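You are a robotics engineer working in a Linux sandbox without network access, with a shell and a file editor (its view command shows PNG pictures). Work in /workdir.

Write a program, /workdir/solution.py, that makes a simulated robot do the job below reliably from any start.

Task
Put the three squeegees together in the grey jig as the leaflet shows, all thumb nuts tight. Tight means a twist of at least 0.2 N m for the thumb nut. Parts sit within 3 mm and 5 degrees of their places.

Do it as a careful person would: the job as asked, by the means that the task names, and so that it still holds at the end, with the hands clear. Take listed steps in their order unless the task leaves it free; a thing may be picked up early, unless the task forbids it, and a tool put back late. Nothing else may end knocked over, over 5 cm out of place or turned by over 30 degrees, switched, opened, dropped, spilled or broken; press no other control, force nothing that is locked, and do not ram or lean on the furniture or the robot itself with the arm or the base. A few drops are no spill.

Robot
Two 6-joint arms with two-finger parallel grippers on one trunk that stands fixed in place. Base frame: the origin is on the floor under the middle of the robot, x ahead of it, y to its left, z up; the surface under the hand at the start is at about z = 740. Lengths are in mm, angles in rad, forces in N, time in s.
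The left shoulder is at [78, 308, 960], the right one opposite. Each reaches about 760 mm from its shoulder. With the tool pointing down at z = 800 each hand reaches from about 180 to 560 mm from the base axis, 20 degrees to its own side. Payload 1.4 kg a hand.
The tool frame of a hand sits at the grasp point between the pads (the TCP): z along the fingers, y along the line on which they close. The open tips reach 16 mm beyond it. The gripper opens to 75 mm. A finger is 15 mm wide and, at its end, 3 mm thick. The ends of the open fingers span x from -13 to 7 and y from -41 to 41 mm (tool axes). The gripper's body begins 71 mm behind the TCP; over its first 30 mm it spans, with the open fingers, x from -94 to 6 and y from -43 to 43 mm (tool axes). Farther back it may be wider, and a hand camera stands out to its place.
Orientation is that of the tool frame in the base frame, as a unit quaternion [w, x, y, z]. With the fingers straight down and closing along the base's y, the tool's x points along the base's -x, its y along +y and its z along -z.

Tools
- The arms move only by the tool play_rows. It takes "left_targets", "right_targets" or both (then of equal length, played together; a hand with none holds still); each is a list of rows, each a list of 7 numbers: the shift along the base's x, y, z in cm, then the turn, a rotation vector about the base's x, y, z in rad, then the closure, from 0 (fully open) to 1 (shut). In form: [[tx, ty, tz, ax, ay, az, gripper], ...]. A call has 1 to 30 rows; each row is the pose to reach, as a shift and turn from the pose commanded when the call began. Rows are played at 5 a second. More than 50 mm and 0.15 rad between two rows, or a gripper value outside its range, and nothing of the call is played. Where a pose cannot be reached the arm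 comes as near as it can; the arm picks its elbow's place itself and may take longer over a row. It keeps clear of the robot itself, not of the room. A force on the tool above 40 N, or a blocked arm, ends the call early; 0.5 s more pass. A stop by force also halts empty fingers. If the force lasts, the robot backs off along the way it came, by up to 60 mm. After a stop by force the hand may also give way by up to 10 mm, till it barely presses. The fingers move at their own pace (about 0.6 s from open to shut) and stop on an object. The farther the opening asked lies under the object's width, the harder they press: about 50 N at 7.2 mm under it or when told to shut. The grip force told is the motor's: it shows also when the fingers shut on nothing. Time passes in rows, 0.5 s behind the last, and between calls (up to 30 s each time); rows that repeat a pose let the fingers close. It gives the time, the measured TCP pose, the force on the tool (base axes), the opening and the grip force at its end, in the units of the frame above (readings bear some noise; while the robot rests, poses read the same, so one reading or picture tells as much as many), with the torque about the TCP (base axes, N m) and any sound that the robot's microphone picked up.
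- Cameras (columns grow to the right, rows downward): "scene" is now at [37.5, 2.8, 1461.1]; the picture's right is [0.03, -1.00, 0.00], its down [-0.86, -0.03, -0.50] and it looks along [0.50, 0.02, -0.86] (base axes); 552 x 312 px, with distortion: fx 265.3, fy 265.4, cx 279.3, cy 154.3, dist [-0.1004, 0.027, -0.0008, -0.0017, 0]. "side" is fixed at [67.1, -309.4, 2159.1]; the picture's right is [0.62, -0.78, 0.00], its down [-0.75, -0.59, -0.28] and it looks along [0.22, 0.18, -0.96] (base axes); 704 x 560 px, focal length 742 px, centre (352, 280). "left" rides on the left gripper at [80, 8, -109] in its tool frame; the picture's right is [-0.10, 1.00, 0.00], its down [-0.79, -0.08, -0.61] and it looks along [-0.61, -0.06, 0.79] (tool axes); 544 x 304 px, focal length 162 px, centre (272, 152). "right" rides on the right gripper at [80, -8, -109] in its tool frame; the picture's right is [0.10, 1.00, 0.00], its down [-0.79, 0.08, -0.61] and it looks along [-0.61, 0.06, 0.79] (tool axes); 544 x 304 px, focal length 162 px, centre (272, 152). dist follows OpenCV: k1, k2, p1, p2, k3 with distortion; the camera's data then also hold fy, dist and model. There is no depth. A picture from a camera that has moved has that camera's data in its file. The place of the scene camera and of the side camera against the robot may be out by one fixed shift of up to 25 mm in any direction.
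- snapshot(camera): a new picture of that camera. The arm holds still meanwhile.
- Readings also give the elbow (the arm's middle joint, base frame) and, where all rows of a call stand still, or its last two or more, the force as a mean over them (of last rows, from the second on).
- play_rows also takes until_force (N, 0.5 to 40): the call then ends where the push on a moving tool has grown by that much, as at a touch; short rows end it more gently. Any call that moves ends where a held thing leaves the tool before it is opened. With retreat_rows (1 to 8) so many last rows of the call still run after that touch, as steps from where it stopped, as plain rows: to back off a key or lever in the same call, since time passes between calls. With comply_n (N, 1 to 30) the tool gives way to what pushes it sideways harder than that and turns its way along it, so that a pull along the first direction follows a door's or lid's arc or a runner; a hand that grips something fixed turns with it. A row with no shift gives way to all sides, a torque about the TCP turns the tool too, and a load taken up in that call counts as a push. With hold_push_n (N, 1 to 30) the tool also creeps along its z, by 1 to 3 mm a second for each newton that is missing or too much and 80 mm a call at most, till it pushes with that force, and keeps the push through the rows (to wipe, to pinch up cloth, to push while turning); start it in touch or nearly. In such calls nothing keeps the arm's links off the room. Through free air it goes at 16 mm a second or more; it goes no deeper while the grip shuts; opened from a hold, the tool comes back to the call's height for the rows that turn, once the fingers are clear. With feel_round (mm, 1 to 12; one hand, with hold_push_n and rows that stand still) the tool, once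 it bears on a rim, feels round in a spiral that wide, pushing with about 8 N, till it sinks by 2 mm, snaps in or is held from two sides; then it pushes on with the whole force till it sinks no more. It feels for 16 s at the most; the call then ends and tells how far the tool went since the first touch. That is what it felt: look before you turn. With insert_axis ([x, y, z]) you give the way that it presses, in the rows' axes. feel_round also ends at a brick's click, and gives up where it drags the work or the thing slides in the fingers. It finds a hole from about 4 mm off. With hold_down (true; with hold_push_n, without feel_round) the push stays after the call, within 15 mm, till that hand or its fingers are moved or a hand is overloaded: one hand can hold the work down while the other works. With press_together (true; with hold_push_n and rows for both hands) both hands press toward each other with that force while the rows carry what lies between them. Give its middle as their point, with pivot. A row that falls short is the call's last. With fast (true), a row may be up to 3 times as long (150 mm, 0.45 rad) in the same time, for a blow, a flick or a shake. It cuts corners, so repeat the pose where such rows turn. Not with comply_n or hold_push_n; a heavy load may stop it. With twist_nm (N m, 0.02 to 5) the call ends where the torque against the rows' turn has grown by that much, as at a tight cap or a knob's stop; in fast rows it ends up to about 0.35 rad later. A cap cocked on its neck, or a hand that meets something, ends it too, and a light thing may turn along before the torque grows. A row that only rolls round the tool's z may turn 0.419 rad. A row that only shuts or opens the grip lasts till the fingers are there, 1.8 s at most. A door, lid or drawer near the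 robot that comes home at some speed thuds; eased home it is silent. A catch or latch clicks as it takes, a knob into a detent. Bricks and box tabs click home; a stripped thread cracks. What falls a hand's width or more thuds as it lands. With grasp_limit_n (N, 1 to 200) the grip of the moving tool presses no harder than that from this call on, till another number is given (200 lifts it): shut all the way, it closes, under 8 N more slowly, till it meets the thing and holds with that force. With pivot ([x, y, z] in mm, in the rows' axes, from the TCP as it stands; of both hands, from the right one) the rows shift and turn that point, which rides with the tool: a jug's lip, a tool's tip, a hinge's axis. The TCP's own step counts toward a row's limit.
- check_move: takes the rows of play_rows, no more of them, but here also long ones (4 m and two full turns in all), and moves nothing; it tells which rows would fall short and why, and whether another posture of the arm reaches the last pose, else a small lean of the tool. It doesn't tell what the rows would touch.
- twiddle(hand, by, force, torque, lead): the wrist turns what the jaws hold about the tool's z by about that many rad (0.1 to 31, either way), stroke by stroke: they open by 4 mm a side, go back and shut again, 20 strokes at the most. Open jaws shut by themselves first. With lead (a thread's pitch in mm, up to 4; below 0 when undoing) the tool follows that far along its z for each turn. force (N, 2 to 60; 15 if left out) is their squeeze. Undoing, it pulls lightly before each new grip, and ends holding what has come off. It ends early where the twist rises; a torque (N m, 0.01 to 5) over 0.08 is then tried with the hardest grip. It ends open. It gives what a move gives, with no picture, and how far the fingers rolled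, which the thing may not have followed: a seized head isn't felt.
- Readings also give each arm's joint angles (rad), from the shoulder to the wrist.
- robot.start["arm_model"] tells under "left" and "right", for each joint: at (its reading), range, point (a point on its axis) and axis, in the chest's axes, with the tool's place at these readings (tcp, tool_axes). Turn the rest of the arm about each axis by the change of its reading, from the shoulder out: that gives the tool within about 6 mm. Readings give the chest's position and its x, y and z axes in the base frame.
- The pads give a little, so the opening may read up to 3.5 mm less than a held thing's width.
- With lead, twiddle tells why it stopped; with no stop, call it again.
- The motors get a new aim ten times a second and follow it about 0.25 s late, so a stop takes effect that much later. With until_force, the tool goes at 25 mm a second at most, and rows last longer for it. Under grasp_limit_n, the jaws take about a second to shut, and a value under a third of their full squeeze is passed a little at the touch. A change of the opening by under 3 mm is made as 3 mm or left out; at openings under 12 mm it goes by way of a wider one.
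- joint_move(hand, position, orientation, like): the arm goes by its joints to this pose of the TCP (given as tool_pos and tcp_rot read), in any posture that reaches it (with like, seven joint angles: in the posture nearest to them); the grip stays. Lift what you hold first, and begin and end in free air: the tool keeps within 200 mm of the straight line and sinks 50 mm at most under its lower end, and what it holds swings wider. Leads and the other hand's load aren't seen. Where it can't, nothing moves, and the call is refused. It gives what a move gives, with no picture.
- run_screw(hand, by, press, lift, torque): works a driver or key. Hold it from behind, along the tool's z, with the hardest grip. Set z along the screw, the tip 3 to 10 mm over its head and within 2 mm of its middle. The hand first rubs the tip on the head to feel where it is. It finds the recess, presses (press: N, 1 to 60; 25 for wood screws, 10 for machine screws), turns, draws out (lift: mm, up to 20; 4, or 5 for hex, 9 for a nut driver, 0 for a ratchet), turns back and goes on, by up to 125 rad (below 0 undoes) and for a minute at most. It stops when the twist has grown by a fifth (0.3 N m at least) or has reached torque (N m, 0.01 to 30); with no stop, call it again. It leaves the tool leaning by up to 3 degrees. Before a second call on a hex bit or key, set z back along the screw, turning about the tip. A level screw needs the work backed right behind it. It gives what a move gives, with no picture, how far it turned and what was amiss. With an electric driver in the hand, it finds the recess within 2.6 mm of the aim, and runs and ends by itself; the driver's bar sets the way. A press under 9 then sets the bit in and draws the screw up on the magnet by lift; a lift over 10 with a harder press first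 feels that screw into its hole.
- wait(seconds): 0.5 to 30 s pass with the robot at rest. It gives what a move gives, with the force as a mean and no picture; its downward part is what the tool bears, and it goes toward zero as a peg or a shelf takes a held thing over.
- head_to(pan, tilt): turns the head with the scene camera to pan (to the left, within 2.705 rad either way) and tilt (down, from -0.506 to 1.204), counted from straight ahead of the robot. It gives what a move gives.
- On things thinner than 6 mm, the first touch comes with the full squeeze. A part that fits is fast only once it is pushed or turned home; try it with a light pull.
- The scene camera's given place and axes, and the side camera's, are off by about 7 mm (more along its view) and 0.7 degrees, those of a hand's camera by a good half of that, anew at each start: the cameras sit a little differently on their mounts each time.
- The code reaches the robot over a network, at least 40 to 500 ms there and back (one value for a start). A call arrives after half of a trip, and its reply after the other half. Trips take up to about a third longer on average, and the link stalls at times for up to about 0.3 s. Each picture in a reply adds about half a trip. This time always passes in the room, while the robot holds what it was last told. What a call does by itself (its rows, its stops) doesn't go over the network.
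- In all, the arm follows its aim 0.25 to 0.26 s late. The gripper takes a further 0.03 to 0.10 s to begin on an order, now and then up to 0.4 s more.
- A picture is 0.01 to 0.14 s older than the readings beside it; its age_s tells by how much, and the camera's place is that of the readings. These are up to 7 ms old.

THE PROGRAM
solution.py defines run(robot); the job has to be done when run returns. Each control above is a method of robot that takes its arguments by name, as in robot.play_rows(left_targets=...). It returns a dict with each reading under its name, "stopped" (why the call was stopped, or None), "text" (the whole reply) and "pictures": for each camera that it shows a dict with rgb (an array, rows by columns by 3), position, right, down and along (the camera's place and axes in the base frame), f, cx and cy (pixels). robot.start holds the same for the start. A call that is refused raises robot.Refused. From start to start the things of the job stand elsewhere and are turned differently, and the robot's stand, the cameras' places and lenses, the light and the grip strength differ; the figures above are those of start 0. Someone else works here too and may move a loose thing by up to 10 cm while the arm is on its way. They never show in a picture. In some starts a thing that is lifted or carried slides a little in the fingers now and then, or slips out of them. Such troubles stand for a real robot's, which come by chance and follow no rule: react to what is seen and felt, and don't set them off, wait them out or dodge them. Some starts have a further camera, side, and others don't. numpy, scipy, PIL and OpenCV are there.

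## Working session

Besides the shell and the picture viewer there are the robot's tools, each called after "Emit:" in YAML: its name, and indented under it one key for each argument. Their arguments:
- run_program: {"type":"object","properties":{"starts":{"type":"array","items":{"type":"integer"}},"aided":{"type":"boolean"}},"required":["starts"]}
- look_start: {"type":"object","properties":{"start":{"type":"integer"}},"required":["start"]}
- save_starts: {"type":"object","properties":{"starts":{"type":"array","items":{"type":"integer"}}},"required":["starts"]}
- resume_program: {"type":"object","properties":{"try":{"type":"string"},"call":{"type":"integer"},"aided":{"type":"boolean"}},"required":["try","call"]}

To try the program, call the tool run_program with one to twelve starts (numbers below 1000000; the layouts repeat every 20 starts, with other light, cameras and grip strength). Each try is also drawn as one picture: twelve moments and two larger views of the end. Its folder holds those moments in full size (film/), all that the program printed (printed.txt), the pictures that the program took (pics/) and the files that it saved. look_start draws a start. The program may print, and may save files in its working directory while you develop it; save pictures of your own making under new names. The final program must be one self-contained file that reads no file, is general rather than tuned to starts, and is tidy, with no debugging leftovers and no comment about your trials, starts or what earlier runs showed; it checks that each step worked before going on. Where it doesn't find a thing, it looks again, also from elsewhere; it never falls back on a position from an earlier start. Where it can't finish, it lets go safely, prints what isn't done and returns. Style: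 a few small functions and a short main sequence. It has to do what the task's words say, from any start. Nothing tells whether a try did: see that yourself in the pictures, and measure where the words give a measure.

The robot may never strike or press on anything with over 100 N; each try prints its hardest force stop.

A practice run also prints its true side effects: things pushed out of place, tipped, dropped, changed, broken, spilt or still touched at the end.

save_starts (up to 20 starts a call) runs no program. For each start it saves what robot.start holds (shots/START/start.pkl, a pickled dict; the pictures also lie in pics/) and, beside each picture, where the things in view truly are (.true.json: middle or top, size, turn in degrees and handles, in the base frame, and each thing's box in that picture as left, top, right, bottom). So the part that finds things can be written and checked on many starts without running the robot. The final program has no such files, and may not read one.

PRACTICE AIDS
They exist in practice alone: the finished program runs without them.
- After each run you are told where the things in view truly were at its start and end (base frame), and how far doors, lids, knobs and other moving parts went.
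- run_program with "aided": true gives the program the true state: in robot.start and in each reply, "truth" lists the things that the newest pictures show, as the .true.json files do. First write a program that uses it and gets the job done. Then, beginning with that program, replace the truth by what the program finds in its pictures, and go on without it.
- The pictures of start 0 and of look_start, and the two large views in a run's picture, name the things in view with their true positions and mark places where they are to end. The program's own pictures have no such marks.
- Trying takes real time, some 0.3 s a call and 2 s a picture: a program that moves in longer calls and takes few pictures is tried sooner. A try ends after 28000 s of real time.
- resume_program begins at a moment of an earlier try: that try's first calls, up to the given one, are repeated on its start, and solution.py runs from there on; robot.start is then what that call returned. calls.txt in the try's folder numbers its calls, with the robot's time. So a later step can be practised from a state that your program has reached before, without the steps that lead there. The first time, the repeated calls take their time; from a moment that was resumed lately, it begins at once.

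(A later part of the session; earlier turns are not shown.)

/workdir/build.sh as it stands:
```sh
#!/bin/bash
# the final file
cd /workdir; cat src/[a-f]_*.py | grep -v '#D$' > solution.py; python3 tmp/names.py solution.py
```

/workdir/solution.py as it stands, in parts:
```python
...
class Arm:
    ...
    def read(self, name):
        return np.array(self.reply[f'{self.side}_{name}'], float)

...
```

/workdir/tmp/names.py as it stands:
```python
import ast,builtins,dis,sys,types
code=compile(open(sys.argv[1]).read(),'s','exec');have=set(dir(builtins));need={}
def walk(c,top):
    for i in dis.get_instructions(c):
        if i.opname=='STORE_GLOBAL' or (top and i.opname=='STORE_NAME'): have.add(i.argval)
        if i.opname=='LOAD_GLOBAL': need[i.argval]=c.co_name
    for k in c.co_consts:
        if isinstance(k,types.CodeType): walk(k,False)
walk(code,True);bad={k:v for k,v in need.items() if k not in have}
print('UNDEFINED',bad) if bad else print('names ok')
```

Emit:
run_program:
  starts: [916,918,954,956,958,953,957,951,945,949,943,947]

```text
start 916: the program ran to its end; ended at 2491 s after 1258 calls; force stops 0; side effects: none; picture: runs/058_start916/film.png
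truly, at the start (base frame, mm): squeegee jig middle [500.0, -50.0, 752.0], turned -90.0 degrees; long squeegee handle middle [632.0, 258.0, 766.0], turned -90.0 degrees; orange squeegee rubber middle [638.0, -353.0, 760.0], turned -90.0 degrees; long clamp bar middle [435.0, -352.0, 759.0], turned -90.0 degrees; medium squeegee handle middle [548.0, 359.0, 766.0], turned 86.0 degrees; green squeegee rubber middle [570.0, -353.0, 760.0], turned -90.0 degrees; medium clamp bar middle [385.0, -352.0, 759.0], turned -90.0 degrees; short squeegee handle middle [458.0, 259.0, 766.0], turned -90.0 degrees; blue squeegee rubber middle [502.0, -352.0, 760.0], turned -90.0 degrees; short clamp bar middle [335.0, -351.0, 759.0], turned -90.0 degrees; thumb nut middle [439.0, 383.0, 757.0], turned 177.0 degrees; thumb nut middle [311.0, 335.0, 750.0], turned 136.0 degrees; thumb nut middle [414.0, 142.0, 757.0], turned 73.0 degrees; thumb nut middle [365.0, 289.0, 757.0], turned 125.0 degrees; thumb nut middle [491.0, 152.0, 757.0], turned 40.0 degrees; thumb nut middle [388.0, 236.0, 757.0], turned 172.0 degrees
truly, at the end (base frame, mm): squeegee jig middle [473.0, -55.0, 752.0], turned -91.0 degrees; long squeegee handle middle [573.0, -57.0, 773.0], turned -91.0 degrees; orange squeegee rubber middle [549.0, -57.0, 768.0], turned -91.0 degrees; long clamp bar middle [559.0, -57.0, 774.0], turned 89.0 degrees; medium squeegee handle middle [478.0, -55.0, 773.0], turned -91.0 degrees; green squeegee rubber middle [454.0, -54.0, 768.0], turned -91.0 degrees; medium clamp bar middle [463.0, -55.0, 774.0], turned 88.0 degrees; short squeegee handle middle [383.0, -54.0, 773.0], turned -91.0 degrees; blue squeegee rubber middle [359.0, -53.0, 768.0], turned -91.0 degrees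; short clamp bar middle [368.0, -53.0, 774.0], turned 89.0 degrees; thumb nut middle [369.0, -24.0, 785.0], turned 49.0 degrees; thumb nut middle [559.0, 13.0, 785.0], turned -6.0 degrees; thumb nut middle [367.0, -84.0, 785.0], turned 4.0 degrees; thumb nut middle [462.0, -105.0, 785.0], turned -46.0 degrees; thumb nut middle [556.0, -127.0, 785.0], turned -11.0 degrees; thumb nut middle [464.0, -5.0, 785.0], turned 124.0 degrees
real 3290 cpu 106

start 918: the program ran to its end; ended at 2600 s after 1283 calls; force stops 0; side effects: none; picture: runs/058_start918/film.png
truly, at the start (base frame, mm): squeegee jig middle [450.0, -50.0, 752.0], turned -90.0 degrees; long squeegee handle middle [639.0, 297.0, 763.0], turned 93.0 degrees; orange squeegee rubber middle [584.0, -338.0, 760.0], turned -93.0 degrees; long clamp bar middle [382.0, -327.0, 759.0], turned -93.0 degrees; medium squeegee handle middle [498.0, 245.0, 766.0], turned -90.0 degrees; green squeegee rubber middle [516.0, -334.0, 760.0], turned -93.0 degrees; medium clamp bar middle [332.0, -324.0, 759.0], turned -93.0 degrees; short squeegee handle middle [411.0, 245.0, 766.0], turned -90.0 degrees; blue squeegee rubber middle [448.0, -331.0, 760.0], turned -93.0 degrees; short clamp bar middle [282.0, -322.0, 759.0], turned -93.0 degrees; thumb nut middle [477.0, 356.0, 757.0], turned -171.0 degrees; thumb nut middle [430.0, 328.0, 757.0], turned 71.0 degrees; thumb nut middle [266.0, 202.0, 752.0], turned 149.0 degrees; thumb nut middle [376.0, 361.0, 757.0], turned -8.0 degrees; thumb nut middle [297.0, 315.0, 757.0], turned -172.0 degrees; thumb nut middle [314.0, 390.0, 753.0], turned 180.0 degrees
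truly, at the end (base frame, mm): squeegee jig middle [421.0, -48.0, 752.0], turned -91.0 degrees; long squeegee handle middle [521.0, -50.0, 773.0], turned -92.0 degrees; orange squeegee rubber middle [498.0, -50.0, 768.0], turned -92.0 degrees; long clamp bar middle [507.0, -50.0, 774.0], turned 88.0 degrees; medium squeegee handle middle [426.0, -48.0, 773.0], turned -92.0 degrees; green squeegee rubber middle [403.0, -48.0, 768.0], turned -92.0 degrees; medium clamp bar middle [412.0, -48.0, 774.0], turned 88.0 degrees; short squeegee handle middle [331.0, -46.0, 773.0], turned -91.0 degrees; blue squeegee rubber middle [307.0, -46.0, 768.0], turned -91.0 degrees; short clamp bar middle [316.0, -46.0, 774.0], turned 89.0 degrees; thumb nut middle [316.0, -76.0, 785.0], turned 100.0 degrees; thumb nut middle [409.0, -98.0, 785.0], turned 5.0 degrees; thumb nut middle [504.0, -119.0, 785.0], turned -124.0 degrees; thumb nut middle [316.0, -16.0, 785.0], turned -93.0 degrees; thumb nut middle [412.0, 2.0, 785.0], turned 123.0 degrees; thumb nut middle [508.0, 20.0, 785.0], turned 124.0 degrees
real 3351 cpu 132

start 954: the program ran to its end; ended at 2600 s after 1393 calls; force stops 0; side effects: none; picture: runs/058_start954/film.png
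truly, at the start (base frame, mm): squeegee jig middle [500.0, 0.0, 752.0], turned -90.0 degrees; long squeegee handle middle [629.0, 294.0, 766.0], turned -90.0 degrees; orange squeegee rubber middle [641.0, -311.0, 760.0], turned -85.0 degrees; long clamp bar middle [438.0, -328.0, 759.0], turned -85.0 degrees; medium squeegee handle middle [542.0, 294.0, 766.0], turned -90.0 degrees; green squeegee rubber middle [573.0, -316.0, 760.0], turned -85.0 degrees; medium clamp bar middle [389.0, -332.0, 759.0], turned -85.0 degrees; short squeegee handle middle [455.0, 295.0, 766.0], turned -90.0 degrees; blue squeegee rubber middle [505.0, -322.0, 760.0], turned -85.0 degrees; short clamp bar middle [339.0, -337.0, 759.0], turned -85.0 degrees; thumb nut middle [306.0, 280.0, 753.0], turned 90.0 degrees; thumb nut middle [484.0, 184.0, 757.0], turned 116.0 degrees; thumb nut middle [528.0, 406.0, 757.0], turned -26.0 degrees; thumb nut middle [432.0, 412.0, 757.0], turned -46.0 degrees; thumb nut middle [398.0, 284.0, 757.0], turned -170.0 degrees; thumb nut middle [309.0, 212.0, 750.0], turned 0.0 degrees
truly, at the end (base frame, mm): squeegee jig middle [469.0, 4.0, 752.0], turned -90.0 degrees; long squeegee handle middle [569.0, 3.0, 773.0], turned -90.0 degrees; orange squeegee rubber middle [546.0, 4.0, 768.0], turned -90.0 degrees; long clamp bar middle [554.0, 4.0, 774.0], turned 90.0 degrees; medium squeegee handle middle [474.0, 4.0, 773.0], turned -90.0 degrees; green squeegee rubber middle [450.0, 4.0, 768.0], turned -90.0 degrees; medium clamp bar middle [459.0, 3.0, 774.0], turned 90.0 degrees; short squeegee handle middle [379.0, 4.0, 773.0], turned -91.0 degrees; blue squeegee rubber middle [355.0, 4.0, 768.0], turned -91.0 degrees; short clamp bar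 middle [365.0, 4.0, 774.0], turned 89.0 degrees; thumb nut middle [458.0, -46.0, 785.0], turned -38.0 degrees; thumb nut middle [553.0, -66.0, 785.0], turned 66.0 degrees; thumb nut middle [554.0, 74.0, 785.0], turned -69.0 degrees; thumb nut middle [364.0, -25.0, 785.0], turned -135.0 degrees; thumb nut middle [459.0, 54.0, 785.0], turned 143.0 degrees; thumb nut middle [365.0, 35.0, 785.0], turned -29.0 degrees
real 3331 cpu 137

start 956: the program ran to its end; ended at 2478 s after 1296 calls; force stops 0; side effects: none; picture: runs/058_start956/film.png
truly, at the start (base frame, mm): squeegee jig middle [500.0, -50.0, 752.0], turned -90.0 degrees; long squeegee handle middle [632.0, 258.0, 766.0], turned -90.0 degrees; orange squeegee rubber middle [638.0, -353.0, 760.0], turned -90.0 degrees; long clamp bar middle [435.0, -352.0, 759.0], turned -90.0 degrees; medium squeegee handle middle [548.0, 359.0, 766.0], turned 86.0 degrees; green squeegee rubber middle [570.0, -353.0, 760.0], turned -90.0 degrees; medium clamp bar middle [385.0, -352.0, 759.0], turned -90.0 degrees; short squeegee handle middle [458.0, 259.0, 766.0], turned -90.0 degrees; blue squeegee rubber middle [502.0, -352.0, 760.0], turned -90.0 degrees; short clamp bar middle [335.0, -351.0, 759.0], turned -90.0 degrees; thumb nut middle [439.0, 383.0, 757.0], turned 177.0 degrees; thumb nut middle [311.0, 335.0, 750.0], turned 136.0 degrees; thumb nut middle [414.0, 142.0, 757.0], turned 73.0 degrees; thumb nut middle [365.0, 289.0, 757.0], turned 125.0 degrees; thumb nut middle [491.0, 152.0, 757.0], turned 40.0 degrees; thumb nut middle [388.0, 236.0, 757.0], turned 172.0 degrees
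truly, at the end (base frame, mm): squeegee jig middle [470.0, -56.0, 752.0], turned -92.0 degrees; long squeegee handle middle [570.0, -59.0, 773.0], turned -92.0 degrees; orange squeegee rubber middle [547.0, -58.0, 768.0], turned -92.0 degrees; long clamp bar middle [556.0, -58.0, 774.0], turned 88.0 degrees; medium squeegee handle middle [475.0, -56.0, 773.0], turned -92.0 degrees; green squeegee rubber middle [452.0, -55.0, 768.0], turned -92.0 degrees; medium clamp bar middle [460.0, -55.0, 774.0], turned 88.0 degrees; short squeegee handle middle [380.0, -53.0, 773.0], turned -92.0 degrees; blue squeegee rubber middle [357.0, -52.0, 768.0], turned -92.0 degrees; short clamp bar middle [365.0, -52.0, 774.0], turned 87.0 degrees; thumb nut middle [558.0, 12.0, 785.0], turned 49.0 degrees; thumb nut middle [458.0, -105.0, 785.0], turned -71.0 degrees; thumb nut middle [366.0, -23.0, 785.0], turned 4.0 degrees; thumb nut middle [462.0, -5.0, 785.0], turned 60.0 degrees; thumb nut middle [553.0, -128.0, 785.0], turned -4.0 degrees; thumb nut middle [364.0, -83.0, 785.0], turned 108.0 degrees
real 3221 cpu 107

start 958: the program ran to its end; ended at 2893 s after 1342 calls; force stops 0; side effects: none; picture: runs/058_start958/film.png
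truly, at the start (base frame, mm): squeegee jig middle [450.0, -50.0, 752.0], turned -90.0 degrees; long squeegee handle middle [639.0, 297.0, 763.0], turned 93.0 degrees; orange squeegee rubber middle [584.0, -338.0, 760.0], turned -93.0 degrees; long clamp bar middle [382.0, -327.0, 759.0], turned -93.0 degrees; medium squeegee handle middle [498.0, 245.0, 766.0], turned -90.0 degrees; green squeegee rubber middle [516.0, -334.0, 760.0], turned -93.0 degrees; medium clamp bar middle [332.0, -324.0, 759.0], turned -93.0 degrees; short squeegee handle middle [411.0, 245.0, 766.0], turned -90.0 degrees; blue squeegee rubber middle [448.0, -331.0, 760.0], turned -93.0 degrees; short clamp bar middle [282.0, -322.0, 759.0], turned -93.0 degrees; thumb nut middle [477.0, 356.0, 757.0], turned -171.0 degrees; thumb nut middle [430.0, 328.0, 757.0], turned 71.0 degrees; thumb nut middle [266.0, 202.0, 752.0], turned 149.0 degrees; thumb nut middle [376.0, 361.0, 757.0], turned -8.0 degrees; thumb nut middle [297.0, 315.0, 757.0], turned -172.0 degrees; thumb nut middle [314.0, 390.0, 753.0], turned 180.0 degrees
truly, at the end (base frame, mm): squeegee jig middle [423.0, -53.0, 752.0], turned -90.0 degrees; long squeegee handle middle [523.0, -53.0, 773.0], turned -90.0 degrees; orange squeegee rubber middle [500.0, -53.0, 768.0], turned -90.0 degrees; long clamp bar middle [509.0, -53.0, 774.0], turned 90.0 degrees; medium squeegee handle middle [428.0, -53.0, 773.0], turned -91.0 degrees; green squeegee rubber middle [405.0, -54.0, 768.0], turned -91.0 degrees; medium clamp bar middle [414.0, -54.0, 774.0], turned 89.0 degrees; short squeegee handle middle [333.0, -53.0, 773.0], turned -90.0 degrees; blue squeegee rubber middle [309.0, -52.0, 768.0], turned -91.0 degrees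; short clamp bar middle [318.0, -53.0, 774.0], turned 89.0 degrees; thumb nut middle [509.0, 17.0, 785.0], turned 62.0 degrees; thumb nut middle [413.0, -103.0, 785.0], turned -38.0 degrees; thumb nut middle [508.0, -123.0, 785.0], turned -24.0 degrees; thumb nut middle [318.0, -83.0, 785.0], turned -116.0 degrees; thumb nut middle [318.0, -23.0, 785.0], turned 124.0 degrees; thumb nut middle [414.0, -3.0, 785.0], turned 73.0 degrees
real 3577 cpu 147

start 953: the program ran to its end; ended at 2557 s after 1304 calls; force stops 0; side effects: none; picture: runs/058_start953/film.png
truly, at the start (base frame, mm): squeegee jig middle [500.0, 0.0, 752.0], turned -90.0 degrees; long squeegee handle middle [630.0, 311.0, 766.0], turned -86.0 degrees; orange squeegee rubber middle [637.0, -319.0, 760.0], turned -93.0 degrees; long clamp bar middle [434.0, -308.0, 759.0], turned -93.0 degrees; medium squeegee handle middle [543.0, 305.0, 766.0], turned -86.0 degrees; green squeegee rubber middle [569.0, -315.0, 760.0], turned -93.0 degrees; medium clamp bar middle [384.0, -306.0, 759.0], turned -93.0 degrees; short squeegee handle middle [445.0, 335.0, 766.0], turned 171.0 degrees; blue squeegee rubber middle [501.0, -312.0, 760.0], turned -93.0 degrees; short clamp bar middle [334.0, -303.0, 759.0], turned -93.0 degrees; thumb nut middle [447.0, 444.0, 753.0], turned 4.0 degrees; thumb nut middle [454.0, 263.0, 757.0], turned -2.0 degrees; thumb nut middle [378.0, 401.0, 757.0], turned 109.0 degrees; thumb nut middle [434.0, 206.0, 757.0], turned -89.0 degrees; thumb nut middle [558.0, 187.0, 757.0], turned -62.0 degrees; thumb nut middle [360.0, 183.0, 757.0], turned 103.0 degrees
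truly, at the end (base frame, mm): squeegee jig middle [470.0, 8.0, 752.0], turned -85.0 degrees; long squeegee handle middle [569.0, 17.0, 773.0], turned -85.0 degrees; orange squeegee rubber middle [546.0, 15.0, 768.0], turned -85.0 degrees; long clamp bar middle [555.0, 15.0, 774.0], turned -85.0 degrees; medium squeegee handle middle [474.0, 9.0, 773.0], turned -85.0 degrees; green squeegee rubber middle [450.0, 6.0, 768.0], turned -85.0 degrees; medium clamp bar middle [459.0, 8.0, 774.0], turned -85.0 degrees; short squeegee handle middle [380.0, 1.0, 773.0], turned -86.0 degrees; blue squeegee rubber middle [356.0, -2.0, 768.0], turned -85.0 degrees; short clamp bar middle [365.0, -1.0, 774.0], turned -85.0 degrees; thumb nut middle [363.0, 29.0, 785.0], turned -78.0 degrees; thumb nut middle [560.0, -54.0, 785.0], turned -64.0 degrees; thumb nut middle [455.0, 57.0, 785.0], turned 48.0 degrees; thumb nut middle [548.0, 85.0, 785.0], turned -70.0 degrees; thumb nut middle [464.0, -42.0, 785.0], turned -106.0 degrees; thumb nut middle [367.0, -30.0, 785.0], turned 62.0 degrees
real 3292 cpu 108

start 957: the program ran to its end; ended at 2304 s after 1285 calls; force stops 0; side effects: none; picture: runs/058_start957/film.png
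truly, at the start (base frame, mm): squeegee jig middle [500.0, 0.0, 752.0], turned -90.0 degrees; long squeegee handle middle [665.0, 333.0, 766.0], turned 127.0 degrees; orange squeegee rubber middle [651.0, -297.0, 760.0], turned -88.0 degrees; long clamp bar middle [448.0, -303.0, 759.0], turned -88.0 degrees; medium squeegee handle middle [536.0, 290.0, 766.0], turned -89.0 degrees; green squeegee rubber middle [583.0, -299.0, 760.0], turned -88.0 degrees; medium clamp bar middle [398.0, -305.0, 759.0], turned -88.0 degrees; short squeegee handle middle [449.0, 289.0, 766.0], turned -89.0 degrees; blue squeegee rubber middle [515.0, -301.0, 760.0], turned -88.0 degrees; short clamp bar middle [348.0, -307.0, 759.0], turned -88.0 degrees; thumb nut middle [382.0, 302.0, 757.0], turned 94.0 degrees; thumb nut middle [325.0, 260.0, 757.0], turned 50.0 degrees; thumb nut middle [365.0, 425.0, 753.0], turned 4.0 degrees; thumb nut middle [380.0, 212.0, 757.0], turned 171.0 degrees; thumb nut middle [476.0, 170.0, 757.0], turned -73.0 degrees; thumb nut middle [337.0, 163.0, 757.0], turned 86.0 degrees
truly, at the end (base frame, mm): squeegee jig middle [470.0, -6.0, 752.0], turned -96.0 degrees; long squeegee handle middle [569.0, -16.0, 773.0], turned -96.0 degrees; orange squeegee rubber middle [546.0, -14.0, 768.0], turned -96.0 degrees; long clamp bar middle [555.0, -14.0, 774.0], turned -96.0 degrees; medium squeegee handle middle [475.0, -7.0, 773.0], turned -96.0 degrees; green squeegee rubber middle [451.0, -4.0, 768.0], turned -96.0 degrees; medium clamp bar middle [460.0, -6.0, 774.0], turned 84.0 degrees; short squeegee handle middle [380.0, 3.0, 773.0], turned -96.0 degrees; blue squeegee rubber middle [357.0, 5.0, 768.0], turned -96.0 degrees; short clamp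 bar middle [366.0, 4.0, 774.0], turned 84.0 degrees; thumb nut middle [547.0, -84.0, 785.0], turned 19.0 degrees; thumb nut middle [368.0, 34.0, 785.0], turned -24.0 degrees; thumb nut middle [561.0, 56.0, 785.0], turned 175.0 degrees; thumb nut middle [454.0, -55.0, 785.0], turned 79.0 degrees; thumb nut middle [362.0, -25.0, 785.0], turned -130.0 degrees; thumb nut middle [465.0, 45.0, 785.0], turned 55.0 degrees
real 3123 cpu 109

start 951: the program ran to its end; ended at 2496 s after 1363 calls; force stops 0; side effects: none; picture: runs/058_start951/film.png
truly, at the start (base frame, mm): squeegee jig middle [500.0, 100.0, 752.0], turned -90.0 degrees; long squeegee handle middle [671.0, 477.0, 766.0], turned 100.0 degrees; orange squeegee rubber middle [639.0, -196.0, 760.0], turned -90.0 degrees; long clamp bar middle [436.0, -195.0, 759.0], turned -90.0 degrees; medium squeegee handle middle [539.0, 405.0, 766.0], turned -92.0 degrees; green squeegee rubber middle [571.0, -196.0, 760.0], turned -90.0 degrees; medium clamp bar middle [386.0, -194.0, 759.0], turned -90.0 degrees; short squeegee handle middle [367.0, 392.0, 766.0], turned -106.0 degrees; blue squeegee rubber middle [503.0, -195.0, 760.0], turned -90.0 degrees; short clamp bar middle [336.0, -194.0, 759.0], turned -90.0 degrees; thumb nut middle [448.0, 260.0, 748.0], turned 17.0 degrees; thumb nut middle [371.0, 520.0, 757.0], turned 94.0 degrees; thumb nut middle [512.0, 267.0, 753.0], turned 177.0 degrees; thumb nut middle [438.0, 518.0, 757.0], turned -96.0 degrees; thumb nut middle [331.0, 289.0, 757.0], turned 62.0 degrees; thumb nut middle [607.0, 319.0, 757.0], turned -91.0 degrees
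truly, at the end (base frame, mm): squeegee jig middle [473.0, 104.0, 752.0], turned -90.0 degrees; long squeegee handle middle [572.0, 105.0, 773.0], turned -90.0 degrees; orange squeegee rubber middle [549.0, 105.0, 768.0], turned -89.0 degrees; long clamp bar middle [558.0, 104.0, 774.0], turned -90.0 degrees; medium squeegee handle middle [478.0, 103.0, 773.0], turned -90.0 degrees; green squeegee rubber middle [454.0, 103.0, 768.0], turned -90.0 degrees; medium clamp bar middle [463.0, 104.0, 774.0], turned -90.0 degrees; short squeegee handle middle [383.0, 103.0, 773.0], turned -90.0 degrees; blue squeegee rubber middle [360.0, 103.0, 768.0], turned -90.0 degrees; short clamp bar middle [368.0, 102.0, 774.0], turned -90.0 degrees; thumb nut middle [368.0, 73.0, 785.0], turned -53.0 degrees; thumb nut middle [462.0, 153.0, 785.0], turned 5.0 degrees; thumb nut middle [557.0, 175.0, 785.0], turned 9.0 degrees; thumb nut middle [463.0, 53.0, 785.0], turned -164.0 degrees; thumb nut middle [368.0, 133.0, 785.0], turned 15.0 degrees; thumb nut middle [558.0, 35.0, 785.0], turned 59.0 degrees
real 3246 cpu 109

start 945: the program ran to its end; ended at 2581 s after 1378 calls; force stops 0; side effects: none; picture: runs/058_start945/film.png
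truly, at the start (base frame, mm): squeegee jig middle [456.0, 110.0, 752.0], turned 92.0 degrees; long squeegee handle middle [638.0, 404.0, 766.0], turned -89.0 degrees; orange squeegee rubber middle [630.0, -183.0, 760.0], turned -90.0 degrees; long clamp bar middle [427.0, -184.0, 759.0], turned -90.0 degrees; medium squeegee handle middle [551.0, 402.0, 766.0], turned -89.0 degrees; green squeegee rubber middle [562.0, -183.0, 760.0], turned -90.0 degrees; medium clamp bar middle [377.0, -184.0, 759.0], turned -90.0 degrees; short squeegee handle middle [414.0, 418.0, 766.0], turned 89.0 degrees; blue squeegee rubber middle [494.0, -184.0, 760.0], turned -90.0 degrees; short clamp bar middle [327.0, -184.0, 759.0], turned -90.0 degrees; thumb nut middle [486.0, 308.0, 757.0], turned 151.0 degrees; thumb nut middle [567.0, 520.0, 757.0], turned -57.0 degrees; thumb nut middle [349.0, 358.0, 757.0], turned 26.0 degrees; thumb nut middle [342.0, 512.0, 757.0], turned -114.0 degrees; thumb nut middle [328.0, 458.0, 757.0], turned 17.0 degrees; thumb nut middle [444.0, 539.0, 753.0], turned 179.0 degrees
truly, at the end (base frame, mm): squeegee jig middle [430.0, 104.0, 752.0], turned 78.0 degrees; long squeegee handle middle [332.0, 124.0, 773.0], turned 78.0 degrees; orange squeegee rubber middle [355.0, 120.0, 768.0], turned 78.0 degrees; long clamp bar middle [346.0, 122.0, 774.0], turned -102.0 degrees; medium squeegee handle middle [424.0, 106.0, 773.0], turned 78.0 degrees; green squeegee rubber middle [448.0, 101.0, 768.0], turned 78.0 degrees; medium clamp bar middle [440.0, 102.0, 774.0], turned -102.0 degrees; short squeegee handle middle [517.0, 86.0, 773.0], turned 78.0 degrees; blue squeegee rubber middle [541.0, 81.0, 768.0], turned 78.0 degrees; short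 clamp bar middle [533.0, 83.0, 774.0], turned -102.0 degrees; thumb nut middle [332.0, 53.0, 785.0], turned 69.0 degrees; thumb nut middle [449.0, 152.0, 785.0], turned -115.0 degrees; thumb nut middle [361.0, 190.0, 785.0], turned 7.0 degrees; thumb nut middle [526.0, 54.0, 785.0], turned 133.0 degrees; thumb nut middle [538.0, 113.0, 785.0], turned -61.0 degrees; thumb nut middle [429.0, 54.0, 785.0], turned 58.0 degrees
real 3345 cpu 134

start 949: the program ran to its end; ended at 2543 s after 1330 calls; force stops 0; side effects: none; picture: runs/058_start949/film.png
truly, at the start (base frame, mm): squeegee jig middle [400.0, 0.0, 752.0], turned -90.0 degrees; long squeegee handle middle [548.0, 328.0, 766.0], turned -87.0 degrees; orange squeegee rubber middle [544.0, -301.0, 760.0], turned -90.0 degrees; long clamp bar middle [341.0, -301.0, 759.0], turned -90.0 degrees; medium squeegee handle middle [448.0, 299.0, 766.0], turned -87.0 degrees; green squeegee rubber middle [476.0, -301.0, 760.0], turned -90.0 degrees; medium clamp bar middle [291.0, -301.0, 759.0], turned -90.0 degrees; short squeegee handle middle [361.0, 294.0, 766.0], turned -87.0 degrees; blue squeegee rubber middle [408.0, -301.0, 760.0], turned -90.0 degrees; short clamp bar middle [241.0, -301.0, 759.0], turned -90.0 degrees; thumb nut middle [308.0, 209.0, 757.0], turned -73.0 degrees; thumb nut middle [209.0, 402.0, 751.0], turned -26.0 degrees; thumb nut middle [407.0, 432.0, 750.0], turned 36.0 degrees; thumb nut middle [389.0, 209.0, 757.0], turned -154.0 degrees; thumb nut middle [209.0, 330.0, 753.0], turned -86.0 degrees; thumb nut middle [221.0, 216.0, 752.0], turned -24.0 degrees
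truly, at the end (base frame, mm): squeegee jig middle [377.0, -5.0, 752.0], turned -91.0 degrees; long squeegee handle middle [477.0, -7.0, 773.0], turned -92.0 degrees; orange squeegee rubber middle [454.0, -7.0, 768.0], turned -92.0 degrees; long clamp bar middle [463.0, -6.0, 774.0], turned 88.0 degrees; medium squeegee handle middle [382.0, -6.0, 773.0], turned -92.0 degrees; green squeegee rubber middle [359.0, -6.0, 768.0], turned -91.0 degrees; medium clamp bar middle [368.0, -5.0, 774.0], turned -92.0 degrees; short squeegee handle middle [287.0, -3.0, 773.0], turned -92.0 degrees; blue squeegee rubber middle [263.0, -3.0, 768.0], turned -91.0 degrees; short clamp bar middle [273.0, -3.0, 774.0], turned 89.0 degrees; thumb nut middle [271.0, -32.0, 785.0], turned -122.0 degrees; thumb nut middle [273.0, 28.0, 785.0], turned -1.0 degrees; thumb nut middle [369.0, 45.0, 785.0], turned -138.0 degrees; thumb nut middle [366.0, -55.0, 785.0], turned 118.0 degrees; thumb nut middle [464.0, 63.0, 785.0], turned -32.0 degrees; thumb nut middle [460.0, -77.0, 785.0], turned -63.0 degrees
real 3314 cpu 178

start 943: the program ran to its end; ended at 2475 s after 1213 calls; force stops 0; side effects: none; picture: runs/058_start943/film.png
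truly, at the start (base frame, mm): squeegee jig middle [500.0, 100.0, 752.0], turned -90.0 degrees; long squeegee handle middle [662.0, 469.0, 766.0], turned -90.0 degrees; orange squeegee rubber middle [633.0, -184.0, 760.0], turned -91.0 degrees; long clamp bar middle [431.0, -179.0, 759.0], turned -91.0 degrees; medium squeegee handle middle [542.0, 388.0, 766.0], turned -91.0 degrees; green squeegee rubber middle [565.0, -183.0, 760.0], turned -91.0 degrees; medium clamp bar middle [381.0, -178.0, 759.0], turned -91.0 degrees; short squeegee handle middle [455.0, 389.0, 766.0], turned -91.0 degrees; blue squeegee rubber middle [497.0, -181.0, 760.0], turned -91.0 degrees; short clamp bar middle [331.0, -177.0, 759.0], turned -91.0 degrees; thumb nut middle [307.0, 465.0, 753.0], turned -91.0 degrees; thumb nut middle [421.0, 287.0, 757.0], turned -28.0 degrees; thumb nut middle [584.0, 520.0, 752.0], turned -178.0 degrees; thumb nut middle [505.0, 511.0, 757.0], turned -25.0 degrees; thumb nut middle [421.0, 511.0, 757.0], turned 80.0 degrees; thumb nut middle [336.0, 332.0, 757.0], turned -81.0 degrees
truly, at the end (base frame, mm): squeegee jig middle [473.0, 105.0, 752.0], turned -90.0 degrees; long squeegee handle middle [572.0, 106.0, 773.0], turned -90.0 degrees; orange squeegee rubber middle [549.0, 105.0, 768.0], turned -90.0 degrees; long clamp bar middle [558.0, 105.0, 774.0], turned -90.0 degrees; medium squeegee handle middle [477.0, 105.0, 773.0], turned -90.0 degrees; green squeegee rubber middle [454.0, 104.0, 768.0], turned -90.0 degrees; medium clamp bar middle [463.0, 104.0, 774.0], turned -90.0 degrees; short squeegee handle middle [383.0, 105.0, 773.0], turned -90.0 degrees; blue squeegee rubber middle [359.0, 104.0, 768.0], turned -90.0 degrees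; short clamp bar middle [368.0, 104.0, 774.0], turned -90.0 degrees; thumb nut middle [557.0, 175.0, 785.0], turned -176.0 degrees; thumb nut middle [463.0, 55.0, 785.0], turned -75.0 degrees; thumb nut middle [558.0, 35.0, 785.0], turned -4.0 degrees; thumb nut middle [368.0, 135.0, 785.0], turned -11.0 degrees; thumb nut middle [368.0, 75.0, 785.0], turned -7.0 degrees; thumb nut middle [462.0, 155.0, 785.0], turned 156.0 degrees
real 3209 cpu 113

start 947: the program ran to its end; ended at 2888 s after 1444 calls; force stops 0; side effects: none; picture: runs/058_start947/film.png
truly, at the start (base frame, mm): squeegee jig middle [500.0, 0.0, 752.0], turned -90.0 degrees; long squeegee handle middle [631.0, 351.0, 766.0], turned 88.0 degrees; orange squeegee rubber middle [638.0, -290.0, 760.0], turned -86.0 degrees; long clamp bar middle [435.0, -304.0, 759.0], turned -86.0 degrees; medium squeegee handle middle [603.0, 191.0, 766.0], turned -170.0 degrees; green squeegee rubber middle [570.0, -294.0, 760.0], turned -86.0 degrees; medium clamp bar middle [386.0, -308.0, 759.0], turned -86.0 degrees; short squeegee handle middle [461.0, 295.0, 766.0], turned -90.0 degrees; blue squeegee rubber middle [502.0, -299.0, 760.0], turned -86.0 degrees; short clamp bar middle [336.0, -311.0, 759.0], turned -86.0 degrees; thumb nut middle [561.0, 354.0, 757.0], turned 31.0 degrees; thumb nut middle [465.0, 406.0, 757.0], turned -1.0 degrees; thumb nut middle [332.0, 432.0, 749.0], turned 65.0 degrees; thumb nut middle [487.0, 183.0, 757.0], turned 25.0 degrees; thumb nut middle [437.0, 200.0, 757.0], turned 15.0 degrees; thumb nut middle [373.0, 261.0, 757.0], turned 58.0 degrees
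truly, at the end (base frame, mm): squeegee jig middle [475.0, -8.0, 752.0], turned -94.0 degrees; long squeegee handle middle [574.0, -15.0, 773.0], turned -95.0 degrees; orange squeegee rubber middle [551.0, -13.0, 768.0], turned -95.0 degrees; long clamp bar middle [560.0, -14.0, 774.0], turned 85.0 degrees; medium squeegee handle middle [480.0, -8.0, 773.0], turned -95.0 degrees; green squeegee rubber middle [456.0, -6.0, 768.0], turned -95.0 degrees; medium clamp bar middle [465.0, -7.0, 774.0], turned 85.0 degrees; short squeegee handle middle [385.0, -1.0, 773.0], turned -94.0 degrees; blue squeegee rubber middle [361.0, 0.0, 768.0], turned -94.0 degrees; short clamp bar middle [370.0, -1.0, 774.0], turned 86.0 degrees; thumb nut middle [565.0, 56.0, 785.0], turned -60.0 degrees; thumb nut middle [461.0, -56.0, 785.0], turned -35.0 degrees; thumb nut middle [372.0, 30.0, 785.0], turned 56.0 degrees; thumb nut middle [469.0, 44.0, 785.0], turned -24.0 degrees; thumb nut middle [554.0, -83.0, 785.0], turned 14.0 degrees; thumb nut middle [367.0, -30.0, 785.0], turned -14.0 degrees
real 3727 cpu 175
```

```bash
cd /workdir; d=$(ls runs | tail -1 | cut -c1-3); python3 tmp/rep.py $d | cut -c1-150
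```

```text
058_start916 steps 33 stopovers 0 pulls 0 hops 0 last: withdraw
    [468 place short left nut] STOP 511 stopped in row 5 (left hand): the held thing left the tool; the co
    [468 place short left nut] stopped in row 5 (left hand): the held thing left the tool; the commanded pose is now the measured one
058_start918 steps 35 stopovers 0 pulls 0 hops 0 last: withdraw
    [452 place short bar] STOP 467 stopped in row 13 (right hand): the held thing left the tool; the 
    [452 place short bar] stopped in row 13 (right hand): the held thing left the tool; the commanded pose is now the measured one
    [1235 return_jig] STOP 1250 stopped in row 2 (right hand): the held thing left the tool; the 
    [1235 return_jig] stopped in row 2 (right hand): the held thing left the tool; the commanded pose is now the measured one
058_start943 steps 33 stopovers 0 pulls 0 hops 0 last: withdraw
    [658 place medium left nut] STOP 678 stopped in row 1 (left hand): the held thing left the tool; the co
    [658 place medium left nut] stopped in row 1 (left hand): the held thing left the tool; the commanded pose is now the measured one
    [903 place long left nut] STOP 926 stopped in row 16 (left hand): the held thing left the tool; the c
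    [903 place long left nut] stopped in row 16 (left hand): the held thing left the tool; the commanded pose is now the measured one
058_start945 steps 38 stopovers 0 pulls 0 hops 0 last: withdraw
    [912 place medium right nut] STOP 931 stopped in row 8 (left hand): the held thing left the tool; the co
    [912 place medium right nut] stopped in row 8 (left hand): the held thing left the tool; the commanded pose is now the measured one
058_start947 steps 40 stopovers 0 pulls 0 hops 0 last: withdraw
    [72 fetch_jig] STOP 98 stopped in row 2 (right hand): the held thing left the tool; the co
    [72 fetch_jig] stopped in row 2 (right hand): the held thing left the tool; the commanded pose is now the measured one
    [213 place long handle] the long handle does not sit in its place
    [504 place short left nut] STOP 527 stopped in row 8 (left hand): the held thing left the tool; the co
    [504 place short left nut] stopped in row 8 (left hand): the held thing left the tool; the commanded pose is now the measured one
    [504 place short left nut] STOP 547 stopped in row 1 (left hand): the held thing left the tool; the co
    [504 place short left nut] stopped in row 1 (left hand): the held thing left the tool; the commanded pose is now the measured one
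    [1151 place long right nut] the fingers do not get down to the long squeegee's right nut
058_start949 steps 38 stopovers 0 pulls 0 hops 0 last: withdraw
    [102 place short handle] STOP 118 stopped in row 1 (left hand): the held thing left the tool; the co
    [102 place short handle] stopped in row 1 (left hand): the held thing left the tool; the commanded pose is now the measured one
    [102 place short handle] STOP 139 stopped in row 4 (left hand): the held thing left the tool; the co
    [102 place short handle] stopped in row 4 (left hand): the held thing left the tool; the commanded pose is now the measured one
    [370 place medium bar] STOP 389 stopped in row 5 (right hand): the held thing left the tool; the c
    [370 place medium bar] stopped in row 5 (right hand): the held thing left the tool; the commanded pose is now the measured one
    [452 place short left nut] STOP 495 stopped in row 9 (left hand): the held thing left the tool; the co
    [452 place short left nut] stopped in row 9 (left hand): the held thing left the tool; the commanded pose is now the measured one
    [734 place medium left nut] STOP 774 stopped in row 8 (left hand): the held thing left the tool; the co
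    [734 place medium left nut] stopped in row 8 (left hand): the held thing left the tool; the commanded pose is now the measured one
    [734 place medium left nut] STOP 792 stopped in row 3 (left hand): the held thing left the tool; the co
    [734 place medium left nut] stopped in row 3 (left hand): the held thing left the tool; the commanded pose is now the measured one
058_start951 steps 33 stopovers 0 pulls 0 hops 0 last: withdraw
    [1093 place long right nut] the long squeegee's right nut does not go into its place
058_start953 steps 35 stopovers 0 pulls 0 hops 0 last: withdraw
    [72 fetch_jig] STOP 93 stopped in row 1 (left hand): the held thing left the tool; the com
    [72 fetch_jig] stopped in row 1 (left hand): the held thing left the tool; the commanded pose is now the measured one
058_start954 steps 36 stopovers 0 pulls 0 hops 0 last: withdraw
    [496 place short left nut] the short squeegee's left nut does not go into its place
058_start956 steps 34 stopovers 0 pulls 0 hops 0 last: withdraw
058_start957 steps 34 stopovers 0 pulls 0 hops 0 last: withdraw
    [1230 return_jig] STOP 1246 stopped in row 2 (left hand): the held thing left the tool; the c
    [1230 return_jig] stopped in row 2 (left hand): the held thing left the tool; the commanded pose is now the measured one
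058_start958 steps 37 stopovers 0 pulls 0 hops 0 last: withdraw
    [130 place medium handle] STOP 146 stopped in row 7 (left hand): the held thing left the tool; the co
    [130 place medium handle] stopped in row 7 (left hand): the held thing left the tool; the commanded pose is now the measured one
    [847 place medium right nut] STOP 866 stopped in row 9 (left hand): the held thing left the tool; the co
    [847 place medium right nut] stopped in row 9 (left hand): the held thing left the tool; the commanded pose is now the measured one
    [1102 place long right nut] STOP 1145 stopped in row 8 (right hand): the held thing left the tool; the 
    [1102 place long right nut] stopped in row 8 (right hand): the held thing left the tool; the commanded pose is now the measured one
    [1102 place long right nut] a place is out of the right arm's reach
```

```bash
cd /workdir && ./build.sh && wc -l solution.py && python -c "import ast;ast.parse(open('solution.py').read())" && grep -n "#D\|pickle\|open(" solution.py | head; ls; ls tmp | head -50
```

```text
names ok
1378 solution.py
__pycache__
build.sh
dev
dev.sh
lib0.py
pics
runs
shots
solution.py
src
start0
tmp
vis0.py
a1.py
ab.pkl
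ba.py
ba2.py
ba3.py
body.pkl
e1.py
e2.py
e3.py
e4.py
e5.py
ed.py
exp1.py
exp2.py
exp3.py
f1.py
f1.txt
fing.py
fing2.py
held.pkl
ins.py
kin0.py
km.py
l19
l6
lay.py
m.png
m0.png
m1.png
m2.png
mont.py
names.py
nh.pkl
nut2.py
o1
o1.txt
o2
o2.txt
pm.py
ps.py
r914.py
r916.py
r918.py
rall.py
rect.py
rep.py
replay.py
rv.py
sh.py
spot.pkl
```

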